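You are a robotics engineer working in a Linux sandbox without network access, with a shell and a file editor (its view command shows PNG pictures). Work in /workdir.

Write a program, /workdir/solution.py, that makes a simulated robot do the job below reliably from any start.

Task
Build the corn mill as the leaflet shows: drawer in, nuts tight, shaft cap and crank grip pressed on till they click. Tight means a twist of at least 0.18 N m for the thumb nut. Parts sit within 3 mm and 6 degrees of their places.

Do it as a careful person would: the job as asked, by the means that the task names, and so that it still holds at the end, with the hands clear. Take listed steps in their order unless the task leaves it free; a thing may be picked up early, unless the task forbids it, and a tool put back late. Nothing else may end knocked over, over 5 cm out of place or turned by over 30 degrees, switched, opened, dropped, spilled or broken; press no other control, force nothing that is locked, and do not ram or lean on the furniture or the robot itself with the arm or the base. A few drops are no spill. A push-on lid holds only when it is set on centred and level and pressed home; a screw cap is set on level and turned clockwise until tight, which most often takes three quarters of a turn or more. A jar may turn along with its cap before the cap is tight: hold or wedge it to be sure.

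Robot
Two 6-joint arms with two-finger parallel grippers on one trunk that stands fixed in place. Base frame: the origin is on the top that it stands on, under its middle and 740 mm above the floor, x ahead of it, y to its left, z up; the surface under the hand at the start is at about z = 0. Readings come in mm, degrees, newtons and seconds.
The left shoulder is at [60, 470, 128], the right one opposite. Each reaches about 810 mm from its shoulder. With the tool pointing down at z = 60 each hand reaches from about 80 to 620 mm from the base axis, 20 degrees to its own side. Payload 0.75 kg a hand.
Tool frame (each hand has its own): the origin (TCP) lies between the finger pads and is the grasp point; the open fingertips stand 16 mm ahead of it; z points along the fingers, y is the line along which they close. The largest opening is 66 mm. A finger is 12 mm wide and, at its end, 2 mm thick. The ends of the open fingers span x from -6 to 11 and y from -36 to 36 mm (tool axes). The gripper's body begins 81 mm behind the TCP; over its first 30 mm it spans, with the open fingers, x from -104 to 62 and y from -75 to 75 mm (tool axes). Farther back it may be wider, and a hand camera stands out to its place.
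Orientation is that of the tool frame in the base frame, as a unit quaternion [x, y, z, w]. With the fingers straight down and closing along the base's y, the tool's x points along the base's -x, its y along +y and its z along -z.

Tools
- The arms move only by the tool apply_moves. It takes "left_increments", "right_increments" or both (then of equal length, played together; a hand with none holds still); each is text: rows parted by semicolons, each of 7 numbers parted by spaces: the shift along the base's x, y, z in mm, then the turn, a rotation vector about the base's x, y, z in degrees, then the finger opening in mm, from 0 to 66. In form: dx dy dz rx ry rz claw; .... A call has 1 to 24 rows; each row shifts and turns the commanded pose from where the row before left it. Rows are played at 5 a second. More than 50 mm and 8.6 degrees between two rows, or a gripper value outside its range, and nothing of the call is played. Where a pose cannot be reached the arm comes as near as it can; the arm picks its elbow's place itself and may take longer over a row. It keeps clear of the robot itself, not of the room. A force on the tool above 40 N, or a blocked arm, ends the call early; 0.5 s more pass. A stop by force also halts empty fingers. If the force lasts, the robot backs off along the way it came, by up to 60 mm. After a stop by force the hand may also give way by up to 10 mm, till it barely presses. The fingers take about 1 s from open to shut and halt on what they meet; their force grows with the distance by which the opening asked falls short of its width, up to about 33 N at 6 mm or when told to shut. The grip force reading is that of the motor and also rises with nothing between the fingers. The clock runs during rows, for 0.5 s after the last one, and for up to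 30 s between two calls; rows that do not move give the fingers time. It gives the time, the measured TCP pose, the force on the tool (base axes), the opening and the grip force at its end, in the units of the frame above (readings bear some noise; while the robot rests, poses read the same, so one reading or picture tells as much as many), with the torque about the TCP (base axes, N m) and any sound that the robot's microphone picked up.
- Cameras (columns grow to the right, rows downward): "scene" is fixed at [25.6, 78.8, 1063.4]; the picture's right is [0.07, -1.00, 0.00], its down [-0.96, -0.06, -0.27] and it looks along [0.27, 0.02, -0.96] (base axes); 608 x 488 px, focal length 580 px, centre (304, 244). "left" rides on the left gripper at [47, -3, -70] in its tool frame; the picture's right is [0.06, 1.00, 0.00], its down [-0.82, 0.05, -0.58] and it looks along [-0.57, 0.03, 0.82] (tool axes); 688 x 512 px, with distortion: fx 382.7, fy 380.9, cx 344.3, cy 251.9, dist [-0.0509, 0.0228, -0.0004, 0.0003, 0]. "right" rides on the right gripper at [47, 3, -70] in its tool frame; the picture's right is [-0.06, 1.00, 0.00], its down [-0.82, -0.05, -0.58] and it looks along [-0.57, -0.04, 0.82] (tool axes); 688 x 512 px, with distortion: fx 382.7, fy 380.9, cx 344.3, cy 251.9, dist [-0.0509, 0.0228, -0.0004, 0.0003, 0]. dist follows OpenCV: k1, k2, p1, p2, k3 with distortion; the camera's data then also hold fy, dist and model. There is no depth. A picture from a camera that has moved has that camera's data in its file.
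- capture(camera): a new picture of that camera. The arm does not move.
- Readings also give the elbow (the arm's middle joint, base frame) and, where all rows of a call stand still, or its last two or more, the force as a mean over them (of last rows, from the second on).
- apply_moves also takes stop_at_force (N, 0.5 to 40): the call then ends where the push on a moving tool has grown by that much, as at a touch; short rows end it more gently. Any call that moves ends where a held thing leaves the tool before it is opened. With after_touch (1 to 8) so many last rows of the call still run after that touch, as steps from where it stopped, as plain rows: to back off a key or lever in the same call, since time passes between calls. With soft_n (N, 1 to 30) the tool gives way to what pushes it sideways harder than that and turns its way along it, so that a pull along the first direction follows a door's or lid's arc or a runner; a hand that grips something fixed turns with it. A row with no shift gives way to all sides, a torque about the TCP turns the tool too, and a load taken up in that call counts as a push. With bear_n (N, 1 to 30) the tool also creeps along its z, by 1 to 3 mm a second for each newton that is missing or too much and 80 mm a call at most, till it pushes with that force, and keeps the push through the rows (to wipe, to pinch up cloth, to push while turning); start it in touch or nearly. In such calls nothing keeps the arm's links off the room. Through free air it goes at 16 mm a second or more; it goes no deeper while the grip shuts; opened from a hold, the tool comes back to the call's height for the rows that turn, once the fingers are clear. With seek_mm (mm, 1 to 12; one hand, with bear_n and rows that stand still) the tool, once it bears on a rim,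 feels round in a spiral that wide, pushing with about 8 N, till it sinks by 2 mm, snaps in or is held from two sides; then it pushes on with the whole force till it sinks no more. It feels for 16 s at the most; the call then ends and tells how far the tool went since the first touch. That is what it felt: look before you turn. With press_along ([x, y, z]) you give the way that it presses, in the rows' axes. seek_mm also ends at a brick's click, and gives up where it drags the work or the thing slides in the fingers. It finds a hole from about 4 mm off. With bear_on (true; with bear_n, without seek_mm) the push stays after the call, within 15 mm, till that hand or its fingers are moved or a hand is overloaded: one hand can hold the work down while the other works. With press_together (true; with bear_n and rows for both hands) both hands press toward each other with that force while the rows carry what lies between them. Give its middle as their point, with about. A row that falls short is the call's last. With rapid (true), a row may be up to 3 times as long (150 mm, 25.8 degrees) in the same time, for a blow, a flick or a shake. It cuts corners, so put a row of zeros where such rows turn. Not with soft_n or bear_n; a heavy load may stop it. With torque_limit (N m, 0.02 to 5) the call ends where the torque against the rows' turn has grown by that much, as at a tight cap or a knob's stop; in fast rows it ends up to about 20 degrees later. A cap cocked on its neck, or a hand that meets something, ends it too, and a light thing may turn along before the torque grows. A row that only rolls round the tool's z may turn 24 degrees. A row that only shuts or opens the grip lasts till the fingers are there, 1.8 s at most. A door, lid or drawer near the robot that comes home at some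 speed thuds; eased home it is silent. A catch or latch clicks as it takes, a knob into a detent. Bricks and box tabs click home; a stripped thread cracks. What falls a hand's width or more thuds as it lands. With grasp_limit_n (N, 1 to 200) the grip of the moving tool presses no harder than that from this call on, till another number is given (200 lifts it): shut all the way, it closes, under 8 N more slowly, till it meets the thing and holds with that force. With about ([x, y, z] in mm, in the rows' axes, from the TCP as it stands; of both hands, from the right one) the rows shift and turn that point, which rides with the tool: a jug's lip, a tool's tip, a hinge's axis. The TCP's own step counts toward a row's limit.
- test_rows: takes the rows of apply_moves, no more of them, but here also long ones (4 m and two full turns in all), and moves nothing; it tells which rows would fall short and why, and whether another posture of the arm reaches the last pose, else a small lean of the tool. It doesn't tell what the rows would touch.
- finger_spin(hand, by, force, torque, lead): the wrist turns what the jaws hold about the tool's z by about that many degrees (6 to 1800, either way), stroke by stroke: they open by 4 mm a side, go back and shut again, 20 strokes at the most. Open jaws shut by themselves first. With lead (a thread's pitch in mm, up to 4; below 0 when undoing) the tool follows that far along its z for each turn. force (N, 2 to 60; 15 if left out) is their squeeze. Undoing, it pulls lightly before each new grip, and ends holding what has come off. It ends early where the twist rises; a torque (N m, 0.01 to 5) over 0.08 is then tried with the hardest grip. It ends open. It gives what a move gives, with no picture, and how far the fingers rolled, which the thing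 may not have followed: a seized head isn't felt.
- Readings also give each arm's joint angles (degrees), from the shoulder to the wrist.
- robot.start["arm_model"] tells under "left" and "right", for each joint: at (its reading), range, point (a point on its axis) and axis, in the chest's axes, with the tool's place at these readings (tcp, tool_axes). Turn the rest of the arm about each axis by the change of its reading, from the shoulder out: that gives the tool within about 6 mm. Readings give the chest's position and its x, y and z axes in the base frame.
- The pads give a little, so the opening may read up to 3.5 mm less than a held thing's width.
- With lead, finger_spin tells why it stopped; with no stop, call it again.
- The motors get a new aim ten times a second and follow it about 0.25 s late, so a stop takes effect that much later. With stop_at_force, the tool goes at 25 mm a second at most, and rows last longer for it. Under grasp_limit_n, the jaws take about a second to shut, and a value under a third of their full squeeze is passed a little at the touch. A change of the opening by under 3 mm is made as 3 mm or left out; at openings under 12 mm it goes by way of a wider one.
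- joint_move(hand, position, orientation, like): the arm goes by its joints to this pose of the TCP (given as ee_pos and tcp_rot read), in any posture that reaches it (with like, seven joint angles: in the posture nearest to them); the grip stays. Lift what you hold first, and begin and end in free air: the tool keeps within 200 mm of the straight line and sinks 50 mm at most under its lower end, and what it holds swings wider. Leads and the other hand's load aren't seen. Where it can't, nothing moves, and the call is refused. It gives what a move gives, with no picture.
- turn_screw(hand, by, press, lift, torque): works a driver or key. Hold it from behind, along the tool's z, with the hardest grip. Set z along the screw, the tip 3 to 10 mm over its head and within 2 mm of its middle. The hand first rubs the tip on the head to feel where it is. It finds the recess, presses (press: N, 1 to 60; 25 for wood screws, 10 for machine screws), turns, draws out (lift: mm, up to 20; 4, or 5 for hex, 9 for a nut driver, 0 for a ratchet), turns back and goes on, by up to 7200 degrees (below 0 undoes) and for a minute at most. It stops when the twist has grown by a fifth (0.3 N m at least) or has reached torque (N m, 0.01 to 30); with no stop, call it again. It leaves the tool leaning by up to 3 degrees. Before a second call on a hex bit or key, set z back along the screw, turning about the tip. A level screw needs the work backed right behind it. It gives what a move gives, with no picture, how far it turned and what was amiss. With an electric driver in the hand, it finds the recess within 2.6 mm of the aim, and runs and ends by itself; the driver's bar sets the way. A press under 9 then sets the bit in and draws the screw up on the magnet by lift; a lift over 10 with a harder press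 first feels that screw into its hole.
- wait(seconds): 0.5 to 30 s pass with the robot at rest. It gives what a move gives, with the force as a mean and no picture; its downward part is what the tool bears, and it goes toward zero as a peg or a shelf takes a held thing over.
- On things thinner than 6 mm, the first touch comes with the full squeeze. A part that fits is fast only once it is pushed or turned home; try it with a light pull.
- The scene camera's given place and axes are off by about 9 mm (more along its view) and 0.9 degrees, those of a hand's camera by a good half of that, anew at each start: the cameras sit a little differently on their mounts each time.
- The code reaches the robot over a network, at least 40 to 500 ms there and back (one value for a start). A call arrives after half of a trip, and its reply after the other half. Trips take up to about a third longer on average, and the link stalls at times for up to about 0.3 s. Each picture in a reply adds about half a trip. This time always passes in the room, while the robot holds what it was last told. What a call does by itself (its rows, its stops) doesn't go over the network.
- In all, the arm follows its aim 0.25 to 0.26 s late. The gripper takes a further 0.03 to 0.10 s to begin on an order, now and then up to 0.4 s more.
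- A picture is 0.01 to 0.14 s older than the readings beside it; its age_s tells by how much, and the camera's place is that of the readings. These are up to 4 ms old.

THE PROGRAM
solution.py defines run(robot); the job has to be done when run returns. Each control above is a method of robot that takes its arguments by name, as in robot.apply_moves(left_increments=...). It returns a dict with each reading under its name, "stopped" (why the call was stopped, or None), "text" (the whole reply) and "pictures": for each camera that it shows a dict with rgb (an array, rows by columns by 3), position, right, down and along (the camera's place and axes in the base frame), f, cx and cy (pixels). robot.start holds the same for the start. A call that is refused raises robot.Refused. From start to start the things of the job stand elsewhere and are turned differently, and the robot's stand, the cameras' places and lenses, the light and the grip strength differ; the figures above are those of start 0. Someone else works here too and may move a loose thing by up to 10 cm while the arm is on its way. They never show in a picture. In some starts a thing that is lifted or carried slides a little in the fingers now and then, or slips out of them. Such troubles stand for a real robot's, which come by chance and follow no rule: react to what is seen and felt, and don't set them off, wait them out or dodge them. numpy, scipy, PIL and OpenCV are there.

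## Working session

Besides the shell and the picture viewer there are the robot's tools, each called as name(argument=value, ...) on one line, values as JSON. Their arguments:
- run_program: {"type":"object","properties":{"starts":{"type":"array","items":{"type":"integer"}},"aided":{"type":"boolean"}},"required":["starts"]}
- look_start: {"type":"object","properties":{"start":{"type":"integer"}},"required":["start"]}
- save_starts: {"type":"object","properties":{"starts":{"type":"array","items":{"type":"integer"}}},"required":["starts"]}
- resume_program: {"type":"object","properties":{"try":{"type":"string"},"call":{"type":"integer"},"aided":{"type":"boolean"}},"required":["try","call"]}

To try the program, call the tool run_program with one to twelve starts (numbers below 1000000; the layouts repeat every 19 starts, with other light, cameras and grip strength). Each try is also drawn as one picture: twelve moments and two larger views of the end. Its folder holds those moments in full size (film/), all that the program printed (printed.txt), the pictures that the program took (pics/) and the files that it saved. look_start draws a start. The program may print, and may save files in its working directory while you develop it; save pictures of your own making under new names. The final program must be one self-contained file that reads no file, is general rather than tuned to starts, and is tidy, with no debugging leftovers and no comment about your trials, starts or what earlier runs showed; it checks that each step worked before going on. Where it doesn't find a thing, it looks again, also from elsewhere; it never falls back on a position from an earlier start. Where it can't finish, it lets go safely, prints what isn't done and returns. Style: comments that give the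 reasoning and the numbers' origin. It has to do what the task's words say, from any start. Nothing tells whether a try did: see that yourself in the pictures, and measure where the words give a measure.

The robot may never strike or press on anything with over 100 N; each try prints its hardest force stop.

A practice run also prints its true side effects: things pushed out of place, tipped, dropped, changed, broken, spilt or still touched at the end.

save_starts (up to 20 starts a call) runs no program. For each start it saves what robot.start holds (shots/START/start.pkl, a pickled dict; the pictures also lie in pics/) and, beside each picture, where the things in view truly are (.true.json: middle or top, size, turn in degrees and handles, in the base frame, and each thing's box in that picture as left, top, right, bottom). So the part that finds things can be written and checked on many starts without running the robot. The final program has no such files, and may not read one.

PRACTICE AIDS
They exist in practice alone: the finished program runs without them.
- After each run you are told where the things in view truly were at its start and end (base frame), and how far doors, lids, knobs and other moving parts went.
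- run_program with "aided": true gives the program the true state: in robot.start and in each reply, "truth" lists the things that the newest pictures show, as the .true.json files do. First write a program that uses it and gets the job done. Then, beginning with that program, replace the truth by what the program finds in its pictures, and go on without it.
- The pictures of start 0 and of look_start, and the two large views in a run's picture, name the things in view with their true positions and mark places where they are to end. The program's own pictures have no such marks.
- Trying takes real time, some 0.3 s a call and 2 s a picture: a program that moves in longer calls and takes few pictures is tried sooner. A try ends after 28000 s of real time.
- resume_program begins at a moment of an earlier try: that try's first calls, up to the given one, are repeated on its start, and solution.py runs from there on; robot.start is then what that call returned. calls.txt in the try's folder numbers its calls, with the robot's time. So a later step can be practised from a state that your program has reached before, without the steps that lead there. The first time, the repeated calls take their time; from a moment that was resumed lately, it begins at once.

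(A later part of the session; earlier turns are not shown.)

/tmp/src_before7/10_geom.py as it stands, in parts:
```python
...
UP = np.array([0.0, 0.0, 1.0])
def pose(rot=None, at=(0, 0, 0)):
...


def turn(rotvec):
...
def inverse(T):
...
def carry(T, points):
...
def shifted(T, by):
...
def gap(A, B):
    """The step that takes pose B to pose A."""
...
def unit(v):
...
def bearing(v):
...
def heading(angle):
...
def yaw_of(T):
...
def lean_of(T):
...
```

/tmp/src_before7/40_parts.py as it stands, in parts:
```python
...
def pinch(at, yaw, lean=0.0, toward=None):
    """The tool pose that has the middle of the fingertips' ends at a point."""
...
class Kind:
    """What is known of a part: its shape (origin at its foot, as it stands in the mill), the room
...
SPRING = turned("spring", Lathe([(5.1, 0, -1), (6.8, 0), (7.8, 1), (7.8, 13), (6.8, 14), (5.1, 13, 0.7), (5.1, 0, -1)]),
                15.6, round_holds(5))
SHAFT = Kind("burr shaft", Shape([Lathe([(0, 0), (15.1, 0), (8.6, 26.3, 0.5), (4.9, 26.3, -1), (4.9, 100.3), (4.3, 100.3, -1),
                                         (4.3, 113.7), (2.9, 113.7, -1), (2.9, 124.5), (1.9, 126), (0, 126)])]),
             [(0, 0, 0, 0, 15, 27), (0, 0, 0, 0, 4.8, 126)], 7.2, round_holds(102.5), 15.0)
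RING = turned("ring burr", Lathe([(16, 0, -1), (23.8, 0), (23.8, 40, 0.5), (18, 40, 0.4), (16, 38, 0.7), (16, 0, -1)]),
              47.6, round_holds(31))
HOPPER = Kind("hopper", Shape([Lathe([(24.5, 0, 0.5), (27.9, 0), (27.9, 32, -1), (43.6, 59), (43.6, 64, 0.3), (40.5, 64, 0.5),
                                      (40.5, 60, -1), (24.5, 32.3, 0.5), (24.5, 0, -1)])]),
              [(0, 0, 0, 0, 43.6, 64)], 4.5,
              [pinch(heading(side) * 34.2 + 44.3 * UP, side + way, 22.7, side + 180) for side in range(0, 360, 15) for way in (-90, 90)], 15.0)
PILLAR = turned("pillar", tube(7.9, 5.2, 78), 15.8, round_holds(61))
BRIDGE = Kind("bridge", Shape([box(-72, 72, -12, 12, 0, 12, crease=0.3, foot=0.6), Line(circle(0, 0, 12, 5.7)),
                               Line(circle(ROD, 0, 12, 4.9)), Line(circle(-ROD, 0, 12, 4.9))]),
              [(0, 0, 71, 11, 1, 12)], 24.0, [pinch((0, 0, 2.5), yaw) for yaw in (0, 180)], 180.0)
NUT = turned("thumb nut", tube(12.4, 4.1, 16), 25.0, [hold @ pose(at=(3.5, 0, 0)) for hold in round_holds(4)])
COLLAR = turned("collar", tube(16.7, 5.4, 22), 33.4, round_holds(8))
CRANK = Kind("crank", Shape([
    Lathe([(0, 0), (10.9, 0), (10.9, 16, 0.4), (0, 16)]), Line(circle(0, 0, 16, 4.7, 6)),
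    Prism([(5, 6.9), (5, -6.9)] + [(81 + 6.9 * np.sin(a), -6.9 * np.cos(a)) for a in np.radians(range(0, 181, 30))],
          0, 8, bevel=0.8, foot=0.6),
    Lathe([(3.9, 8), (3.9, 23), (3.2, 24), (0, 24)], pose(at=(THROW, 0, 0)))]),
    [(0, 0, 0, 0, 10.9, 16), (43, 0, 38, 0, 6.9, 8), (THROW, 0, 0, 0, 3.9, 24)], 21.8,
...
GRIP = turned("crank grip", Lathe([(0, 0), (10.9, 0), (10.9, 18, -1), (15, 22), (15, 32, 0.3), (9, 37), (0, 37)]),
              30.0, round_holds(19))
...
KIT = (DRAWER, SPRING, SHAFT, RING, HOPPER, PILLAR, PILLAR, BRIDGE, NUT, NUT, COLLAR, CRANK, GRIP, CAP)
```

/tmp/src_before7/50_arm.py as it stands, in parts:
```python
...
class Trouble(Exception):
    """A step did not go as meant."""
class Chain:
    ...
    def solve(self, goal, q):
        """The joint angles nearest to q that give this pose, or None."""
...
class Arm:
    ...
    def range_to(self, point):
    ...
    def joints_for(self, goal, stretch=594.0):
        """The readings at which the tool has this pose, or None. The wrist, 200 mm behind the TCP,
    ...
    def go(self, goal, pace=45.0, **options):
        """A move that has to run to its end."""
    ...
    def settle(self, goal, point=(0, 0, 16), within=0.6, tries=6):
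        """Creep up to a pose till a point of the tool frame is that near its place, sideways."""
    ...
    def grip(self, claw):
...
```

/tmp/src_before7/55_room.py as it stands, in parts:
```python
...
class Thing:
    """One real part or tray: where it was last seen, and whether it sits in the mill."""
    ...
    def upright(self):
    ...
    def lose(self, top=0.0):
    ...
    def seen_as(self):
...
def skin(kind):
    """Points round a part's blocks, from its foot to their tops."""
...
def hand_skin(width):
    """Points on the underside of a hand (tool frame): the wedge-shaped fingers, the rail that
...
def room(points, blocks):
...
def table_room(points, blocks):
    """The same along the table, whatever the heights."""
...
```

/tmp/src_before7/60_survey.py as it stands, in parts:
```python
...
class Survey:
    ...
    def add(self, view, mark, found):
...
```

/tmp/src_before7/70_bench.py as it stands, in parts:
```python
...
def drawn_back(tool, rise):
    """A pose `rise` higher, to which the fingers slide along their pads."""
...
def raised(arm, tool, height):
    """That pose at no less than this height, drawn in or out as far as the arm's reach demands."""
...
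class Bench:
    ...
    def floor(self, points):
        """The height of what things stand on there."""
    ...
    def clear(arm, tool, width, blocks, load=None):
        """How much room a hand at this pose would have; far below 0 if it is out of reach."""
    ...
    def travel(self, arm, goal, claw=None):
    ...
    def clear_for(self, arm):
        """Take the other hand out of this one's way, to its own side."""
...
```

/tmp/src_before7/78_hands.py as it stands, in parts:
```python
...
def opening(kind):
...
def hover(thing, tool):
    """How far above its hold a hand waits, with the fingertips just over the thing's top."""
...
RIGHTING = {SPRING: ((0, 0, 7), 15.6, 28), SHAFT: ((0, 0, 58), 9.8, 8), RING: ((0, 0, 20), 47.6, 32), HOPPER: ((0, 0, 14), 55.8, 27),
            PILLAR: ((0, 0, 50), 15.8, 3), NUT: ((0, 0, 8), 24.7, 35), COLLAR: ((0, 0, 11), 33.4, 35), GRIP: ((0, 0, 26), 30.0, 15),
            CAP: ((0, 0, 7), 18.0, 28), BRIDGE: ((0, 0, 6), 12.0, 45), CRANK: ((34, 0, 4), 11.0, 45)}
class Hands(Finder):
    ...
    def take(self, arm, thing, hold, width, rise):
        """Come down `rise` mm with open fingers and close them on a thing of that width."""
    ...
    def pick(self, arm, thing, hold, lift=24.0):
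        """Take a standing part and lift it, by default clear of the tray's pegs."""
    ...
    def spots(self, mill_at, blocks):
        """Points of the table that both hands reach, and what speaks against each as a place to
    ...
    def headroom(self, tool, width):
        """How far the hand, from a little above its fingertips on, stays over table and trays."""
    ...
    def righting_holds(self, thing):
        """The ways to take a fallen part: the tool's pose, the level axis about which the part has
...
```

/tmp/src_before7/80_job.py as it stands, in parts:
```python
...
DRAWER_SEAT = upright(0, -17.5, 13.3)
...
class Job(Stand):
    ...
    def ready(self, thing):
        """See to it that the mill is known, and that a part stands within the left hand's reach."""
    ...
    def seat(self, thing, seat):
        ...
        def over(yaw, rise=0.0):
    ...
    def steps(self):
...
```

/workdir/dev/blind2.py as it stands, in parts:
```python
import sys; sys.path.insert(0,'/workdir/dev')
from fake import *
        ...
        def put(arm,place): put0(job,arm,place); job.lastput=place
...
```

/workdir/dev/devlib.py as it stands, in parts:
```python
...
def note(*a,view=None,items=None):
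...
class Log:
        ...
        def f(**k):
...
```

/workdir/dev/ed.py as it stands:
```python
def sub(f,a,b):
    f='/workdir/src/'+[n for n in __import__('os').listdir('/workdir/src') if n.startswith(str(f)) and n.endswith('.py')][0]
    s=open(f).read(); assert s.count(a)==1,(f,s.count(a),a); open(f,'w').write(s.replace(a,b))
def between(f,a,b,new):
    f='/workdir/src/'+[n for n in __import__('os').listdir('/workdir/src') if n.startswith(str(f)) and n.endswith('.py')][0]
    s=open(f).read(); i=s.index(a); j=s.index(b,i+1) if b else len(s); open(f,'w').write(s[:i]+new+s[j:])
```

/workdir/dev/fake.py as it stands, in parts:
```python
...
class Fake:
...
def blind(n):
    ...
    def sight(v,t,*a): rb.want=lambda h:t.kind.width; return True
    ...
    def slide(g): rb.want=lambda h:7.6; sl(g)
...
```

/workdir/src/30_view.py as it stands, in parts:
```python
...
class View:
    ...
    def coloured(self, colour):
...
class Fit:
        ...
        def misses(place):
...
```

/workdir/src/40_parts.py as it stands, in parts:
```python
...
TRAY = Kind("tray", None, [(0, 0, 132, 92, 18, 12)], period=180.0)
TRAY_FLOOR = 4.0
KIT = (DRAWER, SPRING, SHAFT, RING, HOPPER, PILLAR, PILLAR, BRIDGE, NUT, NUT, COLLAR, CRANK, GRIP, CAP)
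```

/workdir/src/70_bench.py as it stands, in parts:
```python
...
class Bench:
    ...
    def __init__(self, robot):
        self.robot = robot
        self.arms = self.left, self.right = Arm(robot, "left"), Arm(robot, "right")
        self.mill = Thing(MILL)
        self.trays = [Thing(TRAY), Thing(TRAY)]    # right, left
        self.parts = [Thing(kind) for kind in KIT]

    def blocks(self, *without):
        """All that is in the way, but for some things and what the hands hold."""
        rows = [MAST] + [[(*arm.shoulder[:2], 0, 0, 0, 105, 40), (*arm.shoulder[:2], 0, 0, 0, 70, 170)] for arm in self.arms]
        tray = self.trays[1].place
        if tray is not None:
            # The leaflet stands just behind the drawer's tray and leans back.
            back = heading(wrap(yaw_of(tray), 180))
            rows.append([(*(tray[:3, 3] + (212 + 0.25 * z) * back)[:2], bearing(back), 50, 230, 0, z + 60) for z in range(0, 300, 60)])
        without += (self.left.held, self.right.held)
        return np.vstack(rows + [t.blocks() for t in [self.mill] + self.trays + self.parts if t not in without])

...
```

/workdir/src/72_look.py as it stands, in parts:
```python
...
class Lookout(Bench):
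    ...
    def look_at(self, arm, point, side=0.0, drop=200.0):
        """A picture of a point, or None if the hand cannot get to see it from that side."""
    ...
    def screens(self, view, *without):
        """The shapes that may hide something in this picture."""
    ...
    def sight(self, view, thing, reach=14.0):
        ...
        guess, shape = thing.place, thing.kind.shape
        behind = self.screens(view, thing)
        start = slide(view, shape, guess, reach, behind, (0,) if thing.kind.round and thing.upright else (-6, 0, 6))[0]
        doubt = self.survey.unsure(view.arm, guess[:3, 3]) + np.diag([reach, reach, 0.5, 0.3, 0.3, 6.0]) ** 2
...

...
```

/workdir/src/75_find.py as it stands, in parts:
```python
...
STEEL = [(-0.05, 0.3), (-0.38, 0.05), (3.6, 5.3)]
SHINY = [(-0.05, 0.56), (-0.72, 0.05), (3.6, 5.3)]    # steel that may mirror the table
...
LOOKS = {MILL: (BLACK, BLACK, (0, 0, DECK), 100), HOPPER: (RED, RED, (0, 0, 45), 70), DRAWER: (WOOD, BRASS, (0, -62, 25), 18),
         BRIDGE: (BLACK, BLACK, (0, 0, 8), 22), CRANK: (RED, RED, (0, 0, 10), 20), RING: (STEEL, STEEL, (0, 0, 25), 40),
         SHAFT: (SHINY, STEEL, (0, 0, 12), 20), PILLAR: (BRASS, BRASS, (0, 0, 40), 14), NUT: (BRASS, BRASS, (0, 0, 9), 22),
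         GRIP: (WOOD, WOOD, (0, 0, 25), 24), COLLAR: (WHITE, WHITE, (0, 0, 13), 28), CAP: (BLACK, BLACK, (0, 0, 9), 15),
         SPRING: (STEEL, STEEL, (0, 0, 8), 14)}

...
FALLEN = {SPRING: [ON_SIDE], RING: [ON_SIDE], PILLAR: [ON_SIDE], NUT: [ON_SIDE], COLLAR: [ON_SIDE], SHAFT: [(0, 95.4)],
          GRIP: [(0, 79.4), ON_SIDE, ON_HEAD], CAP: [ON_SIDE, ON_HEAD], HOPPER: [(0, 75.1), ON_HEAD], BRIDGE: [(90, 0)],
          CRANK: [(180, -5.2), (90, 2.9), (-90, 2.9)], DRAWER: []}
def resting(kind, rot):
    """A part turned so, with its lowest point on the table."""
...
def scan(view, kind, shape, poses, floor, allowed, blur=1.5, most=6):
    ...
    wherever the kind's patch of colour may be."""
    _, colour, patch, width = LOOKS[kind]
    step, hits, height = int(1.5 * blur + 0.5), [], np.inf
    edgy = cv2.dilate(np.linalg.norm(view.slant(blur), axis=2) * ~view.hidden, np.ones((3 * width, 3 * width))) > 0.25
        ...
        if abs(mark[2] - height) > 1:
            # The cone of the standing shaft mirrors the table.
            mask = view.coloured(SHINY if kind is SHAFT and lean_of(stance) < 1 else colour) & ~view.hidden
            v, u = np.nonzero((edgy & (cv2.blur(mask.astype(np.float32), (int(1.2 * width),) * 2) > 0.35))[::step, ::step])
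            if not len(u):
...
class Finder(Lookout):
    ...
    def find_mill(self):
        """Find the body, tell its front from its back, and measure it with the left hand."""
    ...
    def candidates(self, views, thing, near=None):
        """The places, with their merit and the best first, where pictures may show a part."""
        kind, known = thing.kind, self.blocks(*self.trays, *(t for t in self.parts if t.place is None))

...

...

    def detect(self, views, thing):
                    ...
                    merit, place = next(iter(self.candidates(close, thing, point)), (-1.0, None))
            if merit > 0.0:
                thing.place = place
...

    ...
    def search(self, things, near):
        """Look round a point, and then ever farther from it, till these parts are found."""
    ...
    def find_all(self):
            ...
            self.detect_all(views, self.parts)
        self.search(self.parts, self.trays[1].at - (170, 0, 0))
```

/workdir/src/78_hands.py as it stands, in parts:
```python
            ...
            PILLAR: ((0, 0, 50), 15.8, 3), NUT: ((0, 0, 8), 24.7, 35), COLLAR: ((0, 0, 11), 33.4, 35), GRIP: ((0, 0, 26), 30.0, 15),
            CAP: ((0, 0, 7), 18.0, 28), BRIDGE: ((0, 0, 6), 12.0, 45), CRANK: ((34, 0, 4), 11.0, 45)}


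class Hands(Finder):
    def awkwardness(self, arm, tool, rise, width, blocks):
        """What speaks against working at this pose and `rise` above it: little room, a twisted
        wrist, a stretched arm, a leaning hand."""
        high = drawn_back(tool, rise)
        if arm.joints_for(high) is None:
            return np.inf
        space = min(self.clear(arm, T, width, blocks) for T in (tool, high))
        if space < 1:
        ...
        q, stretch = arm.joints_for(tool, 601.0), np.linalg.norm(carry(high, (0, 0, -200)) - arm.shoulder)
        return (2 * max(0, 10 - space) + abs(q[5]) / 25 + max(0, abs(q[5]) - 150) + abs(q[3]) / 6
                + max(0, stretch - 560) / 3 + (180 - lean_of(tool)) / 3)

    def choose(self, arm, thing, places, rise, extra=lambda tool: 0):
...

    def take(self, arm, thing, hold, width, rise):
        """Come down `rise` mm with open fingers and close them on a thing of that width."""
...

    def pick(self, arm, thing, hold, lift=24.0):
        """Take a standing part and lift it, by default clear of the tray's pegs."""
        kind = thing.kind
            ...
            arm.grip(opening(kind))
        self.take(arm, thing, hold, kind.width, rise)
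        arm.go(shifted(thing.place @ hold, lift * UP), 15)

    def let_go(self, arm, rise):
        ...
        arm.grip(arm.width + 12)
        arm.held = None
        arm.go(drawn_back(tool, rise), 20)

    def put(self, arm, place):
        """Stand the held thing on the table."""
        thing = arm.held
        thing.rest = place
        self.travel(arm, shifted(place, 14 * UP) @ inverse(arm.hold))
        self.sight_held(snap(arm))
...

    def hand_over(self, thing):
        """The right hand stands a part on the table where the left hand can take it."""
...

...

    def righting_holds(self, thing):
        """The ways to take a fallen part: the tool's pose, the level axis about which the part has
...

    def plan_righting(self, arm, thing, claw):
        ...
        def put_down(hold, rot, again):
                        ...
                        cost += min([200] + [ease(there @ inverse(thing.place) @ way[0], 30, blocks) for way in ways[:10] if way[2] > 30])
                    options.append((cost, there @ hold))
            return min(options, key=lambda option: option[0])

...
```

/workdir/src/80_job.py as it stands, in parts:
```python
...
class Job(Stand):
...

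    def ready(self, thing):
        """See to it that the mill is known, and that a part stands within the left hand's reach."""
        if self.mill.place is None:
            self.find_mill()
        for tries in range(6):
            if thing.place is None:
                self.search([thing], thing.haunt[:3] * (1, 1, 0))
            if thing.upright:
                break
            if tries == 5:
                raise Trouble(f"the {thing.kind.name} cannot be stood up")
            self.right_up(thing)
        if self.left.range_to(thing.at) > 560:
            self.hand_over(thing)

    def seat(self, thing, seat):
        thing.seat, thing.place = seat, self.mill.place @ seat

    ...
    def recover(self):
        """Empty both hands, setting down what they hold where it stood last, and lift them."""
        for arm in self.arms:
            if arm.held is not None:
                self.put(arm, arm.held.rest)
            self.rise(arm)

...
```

View /tmp/a.png

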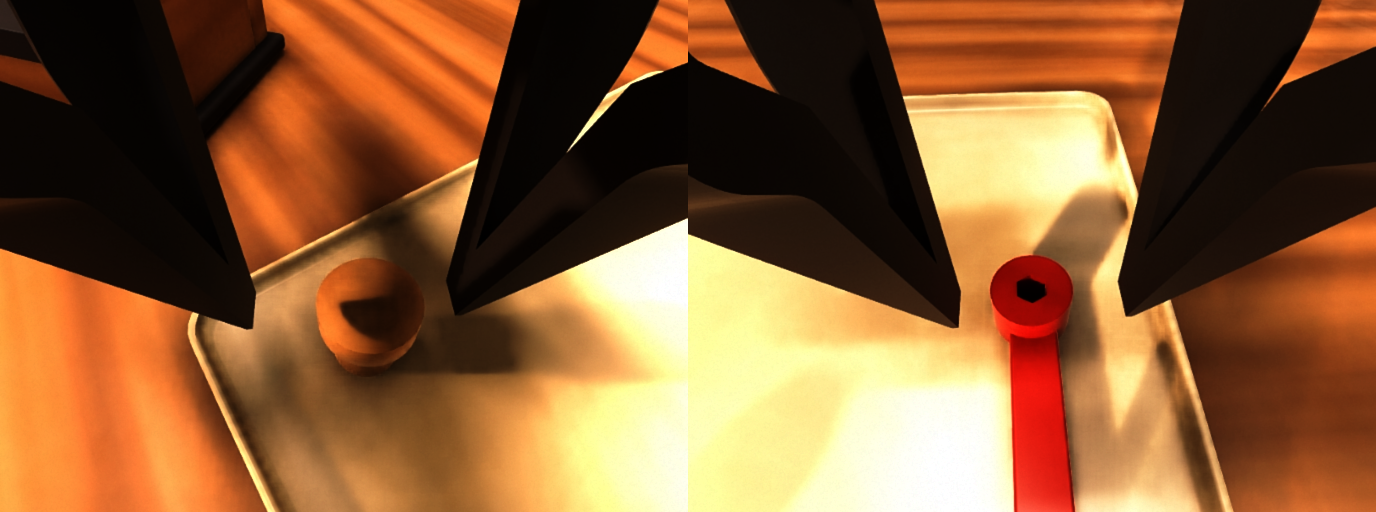

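```bash
cd /workdir/dev; cat > /tmp/e1.py <<'E'
import sys; sys.path.insert(0,'/workdir/dev')
from ed import *
# colours
sub(75,'RING: (STEEL, STEEL,','RING: (SHINY, STEEL,')
sub(75,'SPRING: (STEEL, STEEL,','SPRING: (SHINY, STEEL,')
sub(75,'''    _, colour, patch, width = LOOKS[kind]
    step,''','''    whole, colour, patch, width = LOOKS[kind]
    step,''')
sub(75,'''            # The cone of the standing shaft mirrors the table.
            mask = view.coloured(SHINY if kind is SHAFT and lean_of(stance) < 1 else colour) & ~view.hidden
''','''            # Lying, bright steel mirrors the room; standing, it mirrors the table.
            mask = view.coloured(SHINY if whole is SHINY and lean_of(stance) < 1 else colour) & ~view.hidden
''')
sub(75,'self.blocks(*self.trays, *(t for t in self.parts if t.place is None))','self.blocks(*self.trays, *self.pegs, *(t for t in self.parts if t.place is None))')
sub(75,'            if merit > 0.0:','            if merit > -0.04:')
sub(75,'''        self.search(self.parts, self.trays[1].at - (170, 0, 0))
''','''        self.search(self.parts, self.trays[1].at - (170, 0, 0))
        self.pegs = [Thing(PEG, part.place) for part in self.parts if part.kind is PILLAR]
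''')
sub(40,'''TRAY_FLOOR = 4.0
''','''TRAY_FLOOR = 4.0
PEG = Kind("peg", None, [(0, 0, 0, 0, 4, 15)])    # on the tray, one under each pillar
''')
sub(70,'''        self.parts = [Thing(kind) for kind in KIT]
''','''        self.parts, self.pegs = [Thing(kind) for kind in KIT], []
''')
sub(70,'[self.mill] + self.trays + self.parts if t not in without','[self.mill] + self.trays + self.pegs + self.parts if t not in without')
sub(72,'''        behind = self.screens(view, thing)
        start = slide(view, shape, guess, reach,''','''        beside = [t for t in self.parts if t.place is not None and not t.fitted and t not in (thing, view.arm.held)]
        behind = self.screens(view, thing) + [t.seen_as() for t in beside if np.linalg.norm(t.at - thing.at) < 110]
        start = slide(view, shape, guess, reach,''')
# hands
sub(78,'''class Hands(Finder):
    def awkwardness(self, arm, tool, rise, width, blocks):
        """What speaks against working at this pose and `rise` above it: little room, a twisted
        wrist, a stretched arm, a leaning hand."""''','''class Hands(Finder):
    def __init__(self, robot):
        super().__init__(robot)
        self.misses = []    # the poses at which the fingers have failed to take something

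    def awkwardness(self, arm, tool, rise, width, blocks):
        """What speaks against working at this pose and `rise` above it: little room, a twisted
        wrist, a stretched arm, a leaning hand, a miss there before."""''')
sub(78,'''        return (2 * max(0, 10 - space) + abs(q[5]) / 25 + max(0, abs(q[5]) - 150) + abs(q[3]) / 6
                + max(0, stretch - 560) / 3 + (180 - lean_of(tool)) / 3)
''','''        missed = sum(np.linalg.norm(gap(tool, other)) < 25 for other in self.misses)
        return (2 * max(0, 10 - space) + abs(q[5]) / 25 + max(0, abs(q[5]) - 150) + abs(q[3]) / 6
                + max(0, stretch - 560) / 3 + (180 - lean_of(tool)) / 3 + 60 * missed)

    def can_take(self, arm, thing):
        blocks, tools = self.blocks(thing, *self.trays), (thing.place @ hold for hold in thing.kind.holds)
        return thing.upright and any(self.awkwardness(arm, T, hover(thing, T), opening(thing.kind), blocks) < np.inf for T in tools)
''')
between(78,'    def take(','    def pick(','''    def take(self, arm, thing, hold, widths, rise):
        """Come down `rise` mm with open fingers and close them on a thing, whose width lies
        between two values."""
        goal, claw = thing.place @ hold, arm.claw
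        self.misses.append(goal)
        arm.settle(drawn_back(goal, rise - 6), within=1.5, tries=3)
        arm.go(drawn_back(goal, 3), 12)
        arm.settle(goal, within=0.9, tries=4)
        closed = arm.grip(0)
        if not max(0.8, min(widths) - 4.8) < closed < max(widths) + 4:
            arm.grip(claw)
            arm.go(drawn_back(goal, rise), 20)
            thing.lose()
            raise Trouble(f"the fingers closed to {closed:.1f} mm on the {thing.kind.name}")
        self.misses.pop()
        # Closing centres the thing between the pads.
        arm.held, arm.hold = thing, inverse(arm.tool) @ thing.place
        arm.hold[1, 3] = inverse(hold)[1, 3]
        thing.rest, thing.seat = thing.rest if thing.fitted else thing.place, None

''')
sub(78,'''    def pick(self, arm, thing, hold, lift=24.0):
        """Take a standing part and lift it, by default clear of the tray's pegs."""''','''    def pick(self, arm, thing, hold):
        """Take a standing part and lift it clear of the tray's pegs."""''')
sub(78,'''        self.take(arm, thing, hold, kind.width, rise)
        arm.go(shifted(thing.place @ hold, lift * UP), 15)''','''        self.take(arm, thing, hold, [kind.width], rise)
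        arm.go(shifted(thing.place @ hold, 24 * UP), 15)''')
sub(78,'''        arm.held = None
        arm.go(drawn_back(tool, rise), 20)
''','''        arm.held = None
        back = tool @ pose(at=(0, 0, -55))
        if thing.kind is HOPPER and arm.claw > 50 and arm.joints_for(back, 601.0) is not None:
            # It was held round its neck, and fingers that rose from there would tip the funnel over.
            arm.go(back, 15)
            tool, rise = back, rise - 30
        arm.go(drawn_back(tool, rise), 20)
''')
sub(78,'''    def hand_over(self, thing):''','''    def set_down(self, arm):
        """Get rid of a held part, if it can be done where it stood last. Should it have swung
        too far in the fingers to be stood up, it is laid down as it hangs."""
        thing, blocks = arm.held, self.blocks()
        mill_at = self.mill.haunt[:3] if self.mill.place is None else self.mill.at
        points, costs = self.spots(mill_at, self.blocks(self.mill))
        options = [(0.0, thing.rest)]
        for more, rot in ((30, thing.rest[:3, :3]), (200, (arm.tool @ arm.hold)[:3, :3])):
            for k, yaw in itertools.product(np.argsort(costs)[:24:4], range(0, 360, 30)):
                place = upright(*points[k], yaw) @ resting(thing.kind, rot)
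                if room(carry(place, skin(thing.kind)), blocks) > 10:
                    options.append((more + costs[k] / 5, place))
        blocks = self.blocks(*self.trays)
        _, place = min(options, key=lambda o: o[0] + self.awkwardness(arm, o[1] @ inverse(arm.hold), 20, arm.width + 12, blocks))
        self.put(arm, place)
        if lean_of(place) > 3:
            thing.lose()

    def hand_over(self, thing):''')
between(78,'    def righting_holds(','',"""    def righting_holds(self, kind, place):
        \"\"\"The ways to take a fallen part: the tool's pose, the level axis about which the part has
        to be turned up, and how far the hand leans about that axis against the turn.\"\"\"
        middle = carry(place, RIGHTING[kind][0])
        if lean_of(place) < 135:
            axes = [unit(np.cross(place[:3, 2], UP))]
        else:
            axes = [heading(a) for a in (range(0, 360, 30) if kind.round else yaw_of(place) + np.array([0, 180]))]
        # A round part is taken across its axis, so the hand can lean; a long one only from above.
        for axis, lean, side in itertools.product(axes, (0, 15, 25, 35, 43) if kind.round else (0,), (-90, 90)):
            tool = self.reaching(middle, turn(-lean * axis) @ pinch((0, 0, 0), bearing(axis) + side + 90 * (not kind.round))[:3, :3])
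            # The hopper's funnel is in the way of fingers that come from its side.
            if kind is not HOPPER or tool[:3, 2] @ place[:3, 2] > -0.45:
                yield tool, axis, lean, side

    def reaching(self, point, rot):
        \"\"\"The pose of a hand, turned so, whose fingertips reach 7 mm past a point, or as far as
        the table lets them.\"\"\"
        tool = pose(rot, point) @ pose(at=(-3.5, 0, -9))
        return shifted(tool, UP * max(0.0, self.floor(point[None])[0] + 2 - carry(tool, [(-2, 0, 16), (9, 0, 16)])[:, 2].min()))

    def low_awkwardness(self, arm, tool, rise, claw, blocks):
        return self.awkwardness(arm, tool, rise, claw, blocks) if self.headroom(tool, claw) > 4 else np.inf

    def lay_down(self, arm, thing, hold, rot, claw, next_holds=()):
        \"\"\"The cost and the place of the easiest way to bring a held part, turned so, just over the
        table at a free spot; one of next_holds, if any are given, has to be possible there.\"\"\"
        kind, blocks = thing.kind, self.blocks(thing)
        points, costs = self.spots(self.mill.at, self.blocks(thing, self.mill))
        costs = costs + 3 * np.maximum(0, 85 - table_room(points, blocks))
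        place, options = resting(kind, rot), [(np.inf, None)]
        place = shifted(place, UP * max(0.0, 3 - carry(place @ hold, hand_skin(round(claw)))[:, 2].min()))
        place = shifted(place, -carry(place, LOOKS[kind][2]) * (1, 1, 0))
        for k, yaw in itertools.product(np.argsort(costs)[:21:5], range(0, 360, 30)):
            there = upright(*points[k], yaw) @ place
            if room(carry(there, skin(kind)), blocks) > 10:
                cost = self.low_awkwardness(arm, there @ hold, 50, claw, blocks) + costs[k] / 5
                if next_holds and cost < np.inf:
                    cost += min([200] + [self.low_awkwardness(arm, there @ other, 30, claw, blocks) for other in next_holds])
                options.append((cost, there))
        return min(options, key=lambda option: option[0])

    def righting_plans(self, arm, thing, place):
        \"\"\"Ever better plans that turn a part, lying at this place, most nearly by a quarter turn
        toward upright: cost, the hand's pose, the part's width there, its pose before and after.\"\"\"
        kind, loose = thing.kind, self.blocks(thing, *self.trays)
        _, width, slack = RIGHTING[kind]
        need, best, known, claw = min(lean_of(place), 96.0), np.inf, {}, min(66.0, width + 17)
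        for tool, axis, lean, side in self.righting_holds(kind, place):
            first = self.low_awkwardness(arm, tool, hover(thing, tool), claw, loose)
            for angle in {min(need, lean + more) for more in (30, 40, 47, 53)}:
                cost = first + 2 * (need - angle)
                if cost < best and need - angle <= slack + 6 * (need > 95.9):
                    key = (lean, side, angle, kind.round or round(bearing(axis)))
                    if key not in known:
                        known[key] = self.lay_down(arm, thing, inverse(place) @ tool, turn(angle * axis) @ place[:3, :3], claw)
                    if cost + known[key][0] < best:
                        best = cost + known[key][0]
                        yield best, tool, [width], place, known[key][1]

    def clearing_plans(self, arm, thing):
        \"\"\"Plans, as above, that take a part anyhow and only carry it to where there is more room.\"\"\"
        kind, place, loose = thing.kind, thing.place, self.blocks(thing, *self.trays)
        points, ways = carry(place, skin(kind)), []
        middles = [carry(place, np.add(RIGHTING[kind][0], step)) for step in CLEARING_STEPS.get(kind, [0])]
        for middle, yaw, lean in itertools.product(middles, range(0, 360, 15), (0, 20, -20, 40, -40)):
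            near = points[np.abs((points - middle) @ heading(yaw)) < 30]
            width = max(np.ptp(near @ heading(yaw + 90)), RIGHTING[kind][1])
            if width < RIGHTING[kind][1] + 15:
                tool = self.reaching(middle, pinch((0, 0, 0), yaw, lean)[:3, :3])
                ways.append((self.low_awkwardness(arm, tool, hover(thing, tool), min(66.0, width + 17), loose) + width, tool, width))
        after = [] if thing.upright else [inverse(place) @ way[0] for way in self.righting_holds(kind, place) if way[2] > 30][:4]
        for first, tool, width in sorted(ways, key=lambda way: way[0])[:3]:
            cost, there = self.lay_down(arm, thing, inverse(place) @ tool, place[:3, :3], min(66.0, width + 17), after)
            if first + cost < np.inf:
                yield first + cost, tool, [8.0, width], place, there

    def right_up(self, thing):
        \"\"\"Turn a fallen part by up to a quarter turn toward upright and set it down again, or at
        least get it out of a place that is too tight for that.\"\"\"
        kind, plans = thing.kind, []
        arms = [arm for arm in self.arms if arm.range_to(thing.at) < 680 and kind in RIGHTING]
        if not thing.upright:
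            places = [thing.place] + [thing.place @ pose(turn([180, 0, 0]), kind.height * UP)] * (kind in TWO_ENDED)
            plans = [(*plan, arm) for arm in arms for place in places for plan in self.righting_plans(arm, thing, place)]
        plans = plans or [(*plan, arm) for arm in arms for plan in self.clearing_plans(arm, thing)]
        if not plans:
            raise Trouble(f"the {kind.name} cannot be taken where it lies")
        _, tool, widths, thing.place, there, arm = min(plans, key=lambda plan: plan[0])
        note("righting", kind.name, arm.hand, min(p[0] for p in plans), widths, np.r_[lean_of(thing.place), 180 - lean_of(tool), 180 - lean_of(there @ inverse(thing.place) @ tool), lean_of(there)])
        hold = inverse(thing.place) @ tool
        self.clear_for(arm)
        view = self.look_at(arm, carry(thing.place, LOOKS[kind][2]), 0, 125)
        if view is not None and not self.sight(view, thing):
            thing.lose()
            raise Trouble(f"the {kind.name} is no longer where it lay")
        rise = hover(thing, thing.place @ hold)
        self.travel(arm, drawn_back(thing.place @ hold, rise), min(66.0, max(widths) + 17))
        self.take(arm, thing, hold, widths, rise)
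        arm.go(shifted(arm.tool, 24 * UP), 15)
        self.put(arm, there)
        thing.lose()
""")
sub(78,'''CRANK: ((34, 0, 4), 11.0, 45)}
''','''CRANK: ((34, 0, 4), 11.0, 45)}
TWO_ENDED = (SPRING, RING, PILLAR, NUT, COLLAR, BRIDGE)    # these are the same either way up
# Steps from that point to others, by which a long part can be drawn out of a tight place.
CLEARING_STEPS = {SHAFT: np.outer((-10, 15, 40), UP), PILLAR: np.outer((-38, -11, 16), UP),
                  BRIDGE: np.outer((-40, 0, 40), heading(0)), CRANK: np.outer((-10, 25), heading(0))}
''')
between(80,'    def ready(','    def seat(','''    def ready(self, thing):
        """See to it that the mill is known, and that a part stands where the left hand can take it."""
        if self.mill.place is None:
            self.find_mill()
        for last in [False] * 5 + [True]:
            if thing.place is None:
                self.search([thing], thing.haunt[:3] * (1, 1, 0))
            takers = [arm for arm in self.arms if self.can_take(arm, thing)]
            if takers or thing.fitted:
                break
            if last:
                raise Trouble(f"the {thing.kind.name} cannot be stood up")
            self.right_up(thing)
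        if self.right in takers and (self.left not in takers or self.left.range_to(thing.at) > 560):
            self.hand_over(thing)

''')
sub(80,'''        """Empty both hands, setting down what they hold where it stood last, and lift them."""
        for arm in self.arms:
            if arm.held is not None:
                self.put(arm, arm.held.rest)
''','''        """Empty both hands and lift them."""
        for arm in self.arms:
            if arm.held is not None:
                self.set_down(arm)
''')
E
python3 /tmp/e1.py; cat blind2.py; cat fake.py | head -60; grep -n "lift\b" ../src/*.py | head
```

```text
import sys; sys.path.insert(0,'/workdir/dev')
from fake import *
# kinematic test of right_up: blind2.py START SEED
n,seed=map(int,sys.argv[1:3]); rng=np.random.default_rng(seed); last=[]
devlib.note=lambda *a,**k: a[0]=='righting' and last.append(a[2][0]+fmt(round(a[3],0))[:-3]+fmt(a[4]).replace('.0',''))
rb,job=blind(n)
for _,f,*a in job.steps()[1:3]: f(*a)
pts,c=job.spots(job.mill.at,job.blocks(job.mill)); H=pts[c.argmin()]; done=set()
for t in job.parts[1:]:
    if t.kind in done: continue
    done.add(t.kind); home=t.place
    for r,p in FALLEN[t.kind]:
        while True:
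            at0=(H if rng.random()<.6 else home[:3,3])+np.r_[rng.normal(0,35,2),0]; at0[2]=job.floor(at0[None])[0]
            t.place=upright(*at0,rng.uniform(0,360))@resting(t.kind,turn([0,p,0])@turn([r,0,0]))
            if room(carry(t.place,skin(t.kind)),job.blocks(t,*job.trays))>3: break
        last.clear(); t0=time.time(); job.sight=lambda v,th:True; rb.want=lambda h:RIGHTING[t.kind][1]
        m=''; put0=type(job).put
        def put(arm,place): put0(job,arm,place); job.lastput=place
        job.put=put
        for it in range(5):
            try: job.right_up(t)
            except Trouble as e: m=str(e)[:60]; job.left.held=job.right.held=None; break
            P=job.lastput; l=lean_of(P)
            if l<50: break
            if l>110 and t.kind is CRANK: break
            rp=FALLEN[t.kind][0] if t.kind.round else (r,p)
            t.place=upright(*P[:2,3],0,bearing(P[:3,2]) if t.kind.round else yaw_of(P))@resting(t.kind,turn([0,rp[1],0])@turn([rp[0],0,0]))
        if not m and it<=(r==180): t.place=home; continue
        last[:]=[x.split('[')[0] for x in last]
        print(t.kind.name[-6:],r,round(p),at0[:2].round(),*last,m,round(time.time()-t0),'s',flush=True); t.place=home
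"""kinematic stand-in for the robot: catches coding errors and checks the planners, no vision"""
import sys; sys.path.insert(0,'/workdir/dev')
import devlib; from devlib import *
class Fake:
    Refused=RuntimeError
    def __init__(s,n):
        s.start=pickle.load(open(f'/workdir/shots/{n}/start.pkl','rb')); s.o=dict(s.start,stopped=None); s.t=0; s.calls=0; s.pics=0
        s.start['truth']=max((json.load(open(f))['things'] for f in glob.glob(f'/workdir/shots/{n}/pics/*.true.json')),key=len)
        s.ch={h:Chain(s.start,h) for h in('left','right')}; s.q={h:np.array(s.start[h+'_joint angles'])[JOINTS] for h in s.ch}; s.want=lambda h:7.6
    def wait(s,**k): return s.o
    def apply_moves(s,**k):
        for h in s.ch:
            if h+'_increments' not in k: continue
            T=s.ch[h].forward(s.q[h])[0]
            for r in k[h+'_increments'].split(';'):
                r=np.array(r.split(),float); assert np.linalg.norm(r[:3])<=50 and np.linalg.norm(r[3:6])<=(8.6 if r[:3].any() else 24),r
                T=nudged(T,r[:6]); q=s.ch[h].solve(T,s.q[h]); assert q is not None,('unreachable row',h,T[:3,3])
                assert np.all(q>s.ch[h].range[:,0]) and np.all(q<s.ch[h].range[:,1]),('range',q); s.q[h]=q; s.t+=.2
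            s.o=dict(s.o); s.o[h+'_ee_pos']=T[:3,3].copy(); s.o[h+'_tcp_rot']=Rotation.from_matrix(T[:3,:3]).as_quat(); s.o[h+'_joint angles']=np.insert(s.q[h],2,0)
            s.o[h+'_grip_width']=r[6] if r[6]>0 else s.want(h); s.t+=.8; s.calls+=1; s.o['time_s']=s.t
            s.o['stopped']='torque' if 'torque_limit' in k else None; s.o['heard']='snap'; s.o[h+'_force']=[0,0,-11]; s.o[h+'_wrist_torque']=[0,0,.4]
        return s.o
def blind(n):
    rb=Fake(n); job=Job(rb); fill_from_truth(job,rb.start)
    class V: pass
    def snap(arm):
        v=V(); v.arm=arm; v.tool=arm.tool; rb.pics+=1; return v
    devlib.snap=snap; devlib.slide=lambda v,s,T,*a,**k:(T,-abs(wrap(yaw_of(T)-yaw_of(job.mill.place)))); job.sight_mill=lambda *a:True; job.sight_held=lambda *a:True; job.sight_fitted=lambda v,t:Fit(t.place,1,99)
    def sight(v,t,*a): rb.want=lambda h:t.kind.width; return True
    job.sight=sight
    def dg(d): job.front_picture(); return 0
    job.drawer_gap=dg
    def mc(c):
        assert job.look_at(job.left,carry(c.place,(40,0,8)),0,125) is not None,'crank view'
        c.k=getattr(c,'k',0)+1; job.seat(c,at(0,188,-22 if c.k<3 else -30)); return carry(c.seat,(80,0,21))
    job.measure_crank=mc
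    r0=job.left.roll
    def feed_ok(a,step=23.5,**k):
        if step==2 and abs(a)>3: job.left.order=job.left.q+np.r_[np.zeros(5),{4:0,-8:-2}[a]]; return None
        return r0(a,step,**k)
    job.left.roll=feed_ok
    sl=job.slide_mill
    def slide(g): rb.want=lambda h:7.6; sl(g)
    job.slide_mill=slide
    for a in (job.left,job.right): a.band=a.band*0
    return rb,job
../src/78_hands.py:72:    def pick(self, arm, thing, hold, lift=24.0):
../src/78_hands.py:73:        """Take a standing part and lift it, by default clear of the tray's pegs."""
../src/78_hands.py:86:        arm.go(shifted(thing.place @ hold, lift * UP), 15)
../src/79_stand.py:81:        """The body weighs some 2.5 kg, too much to lift, so it is drawn over the table."""
../src/80_job.py:408:        """Empty both hands, setting down what they hold where it stood last, and lift them."""Traceback (most recent call last):
  File "/tmp/e1.py", line 4, in <module>
    sub(75,'RING: (STEEL, STEEL,','RING: (SHINY, STEEL,')
    ~~~^^^^^^^^^^^^^^^^^^^^^^^^^^^^^^^^^^^^^^^^^^^^^^^^^^
  File "/workdir/dev/ed.py", line 3, in sub
    s=open(f).read(); assert s.count(a)==1,(f,s.count(a),a); open(f,'w').write(s.replace(a,b))
                             ^^^^^^^^^^^^^
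AssertionError: ('/workdir/src/75_find.py', 2, 'RING: (STEEL, STEEL,')
```

```bash
cd /workdir/dev; sed -i "s/sub(75,'RING: (STEEL, STEEL,','RING: (SHINY, STEEL,')/sub(75,' RING: (STEEL, STEEL,',' RING: (SHINY, STEEL,')/" /tmp/e1.py; python3 /tmp/e1.py; cat > blind2.py <<'E'
import sys; sys.path.insert(0,'/workdir/dev')
from fake import *
# kinematic test of right_up in the job's order: blind2.py START SEED [REPEATS]
n,seed=map(int,sys.argv[1:3]); rng=np.random.default_rng(seed); last=[]; reps=int(sys.argv[3]) if len(sys.argv)>3 else 1
def nt(*a,**k):
    if a[0]=='righting': last.append(a[2][0]+f'{a[3]:.0f}'+'C'*(len(a[4])>1)); rb.want=lambda h:a[4][-1]
devlib.note=nt
rb,job=blind(n); job.pegs=[Thing(PEG,p.place) for p in job.parts if p.kind is PILLAR]
for _,f,*a in job.steps()[1:3]: f(*a)
job.seat(job.parts[0],DRAWER_SEAT); job.sight=lambda v,th:True; put0=type(job).put
def put(arm,place): put0(job,arm,place); job.lastput=place
job.put=put; tot=bad=0
for name,f,t,*a in job.steps()[3:16]:
    seat=a[0] if t.kind is not GRIP else upright(69,-40,193); home=t.place
    pts,c=job.spots(job.mill.at,job.blocks(job.mill)); H=pts[c.argmin()]
    for r,p in ([(0,0)]+FALLEN[t.kind])*reps:
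        while True:
            at0=(H if rng.random()<.6 else home[:3,3])+np.r_[rng.normal(0,50,2),0]; at0[2]=job.floor(at0[None])[0]
            t.place=upright(*at0,rng.uniform(0,360))@resting(t.kind,turn([0,p,0])@turn([r,0,0]))
            sp=room(carry(t.place,skin(t.kind)),job.blocks(t,*job.trays))
            if sp>1: break
        last.clear(); t0=time.time(); m=''; dm=room(carry(t.place,skin(t.kind))*(1,1,0),job.mill.blocks())
        for it in range(5):
            if any(job.can_take(arm,t) for arm in job.arms): break
            try: job.right_up(t)
            except Trouble as e: m=str(e)[:60]; job.left.held=job.right.held=None; break
            P=job.lastput; l=lean_of(P)
            if last[-1][-1]=='C': t.place=P
            elif l<50: t.place=upright(*P[:2,3],0,yaw_of(P))
            else:
                rp=FALLEN[t.kind][0] if t.kind.round else (90,2.9)
                t.place=upright(*P[:2,3],0,bearing(P[:3,2]) if t.kind.round else yaw_of(P))@resting(t.kind,turn([0,rp[1],0])@turn([rp[0],0,0]))
        else: m='LOOP'
        tot+=1; bad+=bool(m)
        if m or any(x[-1]=='C' for x in last): print(t.kind.name[-6:],r,round(p),at0[:2].round(),f'sp {sp:.0f} mill {dm:.0f}',*last,m,round(time.time()-t0),'s',flush=True)
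    job.seat(t,seat)
print(n,'cases',tot,'bad',bad)
E
export OMP_NUM_THREADS=1; (timeout 560 python3 blind2.py 3 1 2 > /tmp/o1.txt 2>&1 & timeout 560 python3 blind2.py 4 2 2 > /tmp/o2.txt 2>&1; wait); cat /tmp/o1.txt /tmp/o2.txt
```

```text
 shaft 0 95 [572. -98.] sp 83 mill 322 r90C r65  4 s
 shaft 0 95 [ 515. -114.] sp 28 mill 265 r82C r59  4 s
pillar 0 90 [114. -34.] sp 54 mill 88 r54C r53  9 s
bridge 90 0 [399. 309.] sp 46 mill 97 l21C r118  8 s
bridge 0 0 [62. 42.] sp 7 mill 92 l54C  3 s
bridge 90 0 [375. 300.] sp 58 mill 58 l23C r116  8 s
crank 0 0 [ 87. -26.] sp 28 mill 78 r24C  3 s
ft cap 0 0 [77.  4.] sp 16 mill 135 l45C  5 s
ft cap 180 0 [277. 262.] sp 32 mill 32 l97 the left hand has no free way to [284. 266.  42.] 6 s
k grip 0 90 [127. -15.] sp 43 mill 130 r65C r59  12 s
3 cases 64 bad 1
k grip 180 0 [ 215. -194.] sp 118 mill 225 r64 the right hand has no free way to [291.   1.  36.] 3 s
k grip 180 0 [ 195. -219.] sp 143 mill 246 r64 the right hand has no free way to [291.   1.  36.] 3 s
4 cases 64 bad 2
```

```bash
cd /workdir/dev; cat > /tmp/t.py <<'E'
import sys; sys.path.insert(0,'/workdir/dev')
from fake import *
devlib.note=lambda *a,**k:None
rb,job=blind(4)
for _,f,*a in job.steps()[1:3]: f(*a)
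for name,f,t,*a in job.steps()[3:15]: job.seat(t,a[0])
job.sight=lambda v,th:True; t=job.parts[-2]; rb.want=lambda h:30
t.place=upright(215,-194,4,0)@resting(t.kind,turn([180,0,0]))
tr=job.travel
def travel(arm,goal,claw=None):
    try: tr(arm,goal,claw)
    except Trouble:
        print('from',arm.q,arm.tool[:3,3],'to',arm.joints_for(goal,601.),job.mill.at)
        for h in (60,100,150,200):
            s=[raised(arm,T,h) for T in (arm.tool,goal)]; a,b=[arm.joints_for(T,601.) for T in s]
            print(h,[(int(job.clear(arm,T,30,job.blocks())),int(arm.chain.solve(T,(a+b)/2)[4])) for T in arm.between(a,b,np.linspace(0,1,11))])
        raise
job.travel=travel
job.right_up(t)
E
python3 /tmp/t.py 2>&1 | grep -v "^ " | cut -c1-200
```

```text
from [ 60.49  31.87  90.81   0.34 100.37   0.37] [ 219.32 -186.43   43.19] to None [119.06 110.27   0.  ]
60 [(34, 102), (31, 104), (29, 105), (27, 106), (25, 107), (24, 108), (32, 109), (47, 110), (47, 111), (42, 111), (49, 112)]
100 [(74, 108), (71, 109), (69, 110), (67, 111), (65, 112), (64, 113), (64, 113), (63, 114), (72, 114), (75, 115), (70, 116)]
150 [(124, 116), (107, 117), (93, 118), (95, 118), (99, 119), (105, 119), (109, 119), (113, 119), (113, 119), (104, 119), (93, 119)]
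200 [(147, 121), (157, 121), (-999, 122), (-999, 122), (-999, 122), (-999, 122), (-999, 122), (-999, 122), (121, 121), (120, 120), (109, 120)]
Traceback (most recent call last):
devlib.Trouble: the right hand has no free way to [291.   2.  36.]
```

```bash
cd /workdir/dev; sed -i "s/^        for h in (60,100,150,200):/        print(arm.chain.range.T, [(arm.joints_for(shifted(goal,z*UP),601.),np.linalg.norm(carry(shifted(goal,z*UP),(0,0,-200))-arm.shoulder)) for z in (-14,-7,0,10,36)])\n        for h in ():/" /tmp/t.py; python3 /tmp/t.py 2>&1 | grep -v "^  " | cut -c1-600
```

```text
from [ 60.49  31.87  90.81   0.34 100.37   0.37] [ 219.32 -186.43   43.19] to None [119.06 110.27   0.  ]
[[-175. -104.    2. -175. -105. -175.]
 [ 175.   70.  178.  175.  126.  175.]] [(None, np.float64(604.328524141704)), (None, np.float64(604.332023832559)), (None, np.float64(604.4165988520031)), (None, np.float64(604.6779868134572)), (None, np.float64(606.1296717172419))]
Traceback (most recent call last):
devlib.Trouble: the right hand has no free way to [291.   2.  36.]
```

```bash
cd /workdir/dev; cat > /tmp/e1.py <<'E'
import sys; sys.path.insert(0,'/workdir/dev')
from ed import *
sub(78,'''"""The cost and the place of the easiest way to bring a held part, turned so, just over the
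        table at a free spot; one of next_holds, if any are given, has to be possible there."""''','''"""The cost and the hand's pose of the easiest way to bring a held part, turned so, just over
        the table at a free spot; one of next_holds, if any are given, has to be possible there."""''')
sub(78,'options.append((cost, there))','options.append((cost, there @ hold))')
sub(78,'''toward upright: cost, the hand's pose, the part's width there, its pose before and after."""''','''toward upright: cost, that place, the part's width, the hand's poses to take and to leave it."""''')
sub(78,'yield best, tool, [width], place, known[key][1]','yield best, place, [width], tool, known[key][1]')
sub(78,'''            cost, there = self.lay_down(''','''            cost, leave = self.lay_down(''')
sub(78,'yield first + cost, tool, [8.0, width], place, there','yield first + cost, place, [8.0, width], tool, leave')
sub(78,'_, tool, widths, thing.place, there, arm = min(','_, thing.place, widths, tool, leave, arm = min(')
sub(78,'''np.r_[lean_of(thing.place), 180 - lean_of(tool), 180 - lean_of(there @ inverse(thing.place) @ tool), lean_of(there)])''','''np.r_[lean_of(thing.place), 180 - lean_of(tool), 180 - lean_of(leave), lean_of(leave @ inverse(tool) @ thing.place)])''')
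sub(78,'''        self.put(arm, there)
        thing.lose()''','''        self.put(arm, leave @ inverse(hold))
        thing.lose()''')
E
python3 /tmp/e1.py; export OMP_NUM_THREADS=1; (timeout 570 python3 blind2.py 5 3 3 > /tmp/o1.txt 2>&1 & timeout 570 python3 blind2.py 7 4 3 > /tmp/o2.txt 2>&1; wait); cat /tmp/o1.txt /tmp/o2.txt
```

```text
spring 0 90 [ 426. -119.] sp 11 mill 222 r81C r86  10 s
spring 0 90 [287. -33.] sp 6 mill 107 r64C r73  15 s
 shaft 0 95 [ 521. -178.] sp 15 mill 335 r67 the right hand cannot reach [144. -40. 142.] 2 s
 shaft 0 95 [176. -40.] sp 68 mill 82 r44C r73  7 s
hopper 0 75 [200. 492.] sp 14 mill 213 the hopper cannot be taken where it lies 0 s
pillar 0 90 [162.  24.] sp 4 mill 4 r94C r54  8 s
pillar 0 90 [344. -84.] sp 6 mill 169 r59C r65  9 s
pillar 0 90 [ 78. -39.] sp 29 mill 112 r47C r61  9 s
bridge 90 0 [363. 287.] sp 41 mill 41 l25C r120  8 s
bridge 90 0 [446. 318.] sp 43 mill 187 l25C r121  7 s
mb nut 0 90 [96. 30.] sp 39 mill 41 r67C r75  15 s
mb nut 0 90 [75. 62.] sp 39 mill 55 r57C r84  14 s
mb nut 0 90 [ 55. -31.] sp 4 mill 115 r99C r69  13 s
crank 0 0 [130.  42.] sp 14 mill 14 the crank cannot be taken where it lies 2 s
crank 180 -5 [75. 47.] sp 26 mill 65 l30C l31C l31C l31C l31C LOOP 13 s
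crank -90 3 [191.  41.] sp 10 mill 10 r52C r125  4 s
ft cap 0 90 [130.  22.] sp 34 mill 34 r58C r70  13 s
k grip 0 90 [184. -32.] sp 44 mill 44 r79C r64  12 s
k grip 180 0 [250. -23.] sp 75 mill 75 r71 r63C r57  20 s
k grip 180 0 [109. -23.] sp 45 mill 70 r80 r63C r57  17 s
k grip 180 0 [189.   4.] sp 35 mill 35 r79 r63C r57  18 s
5 cases 96 bad 4
 shaft 0 95 [ 519. -217.] sp 48 mill 412 r52C r59  5 s
bridge 0 0 [241.  36.] sp 7 mill 7 the bridge cannot be taken where it lies 0 s
bridge 90 0 [476. 115.] sp 35 mill 248 l59C l108  5 s
mb nut 0 90 [ 301. -160.] sp 4 mill 235 r53C r61  16 s
k grip 0 79 [285.  43.] sp 30 mill 30 l59C l42  10 s
7 cases 96 bad 1
```

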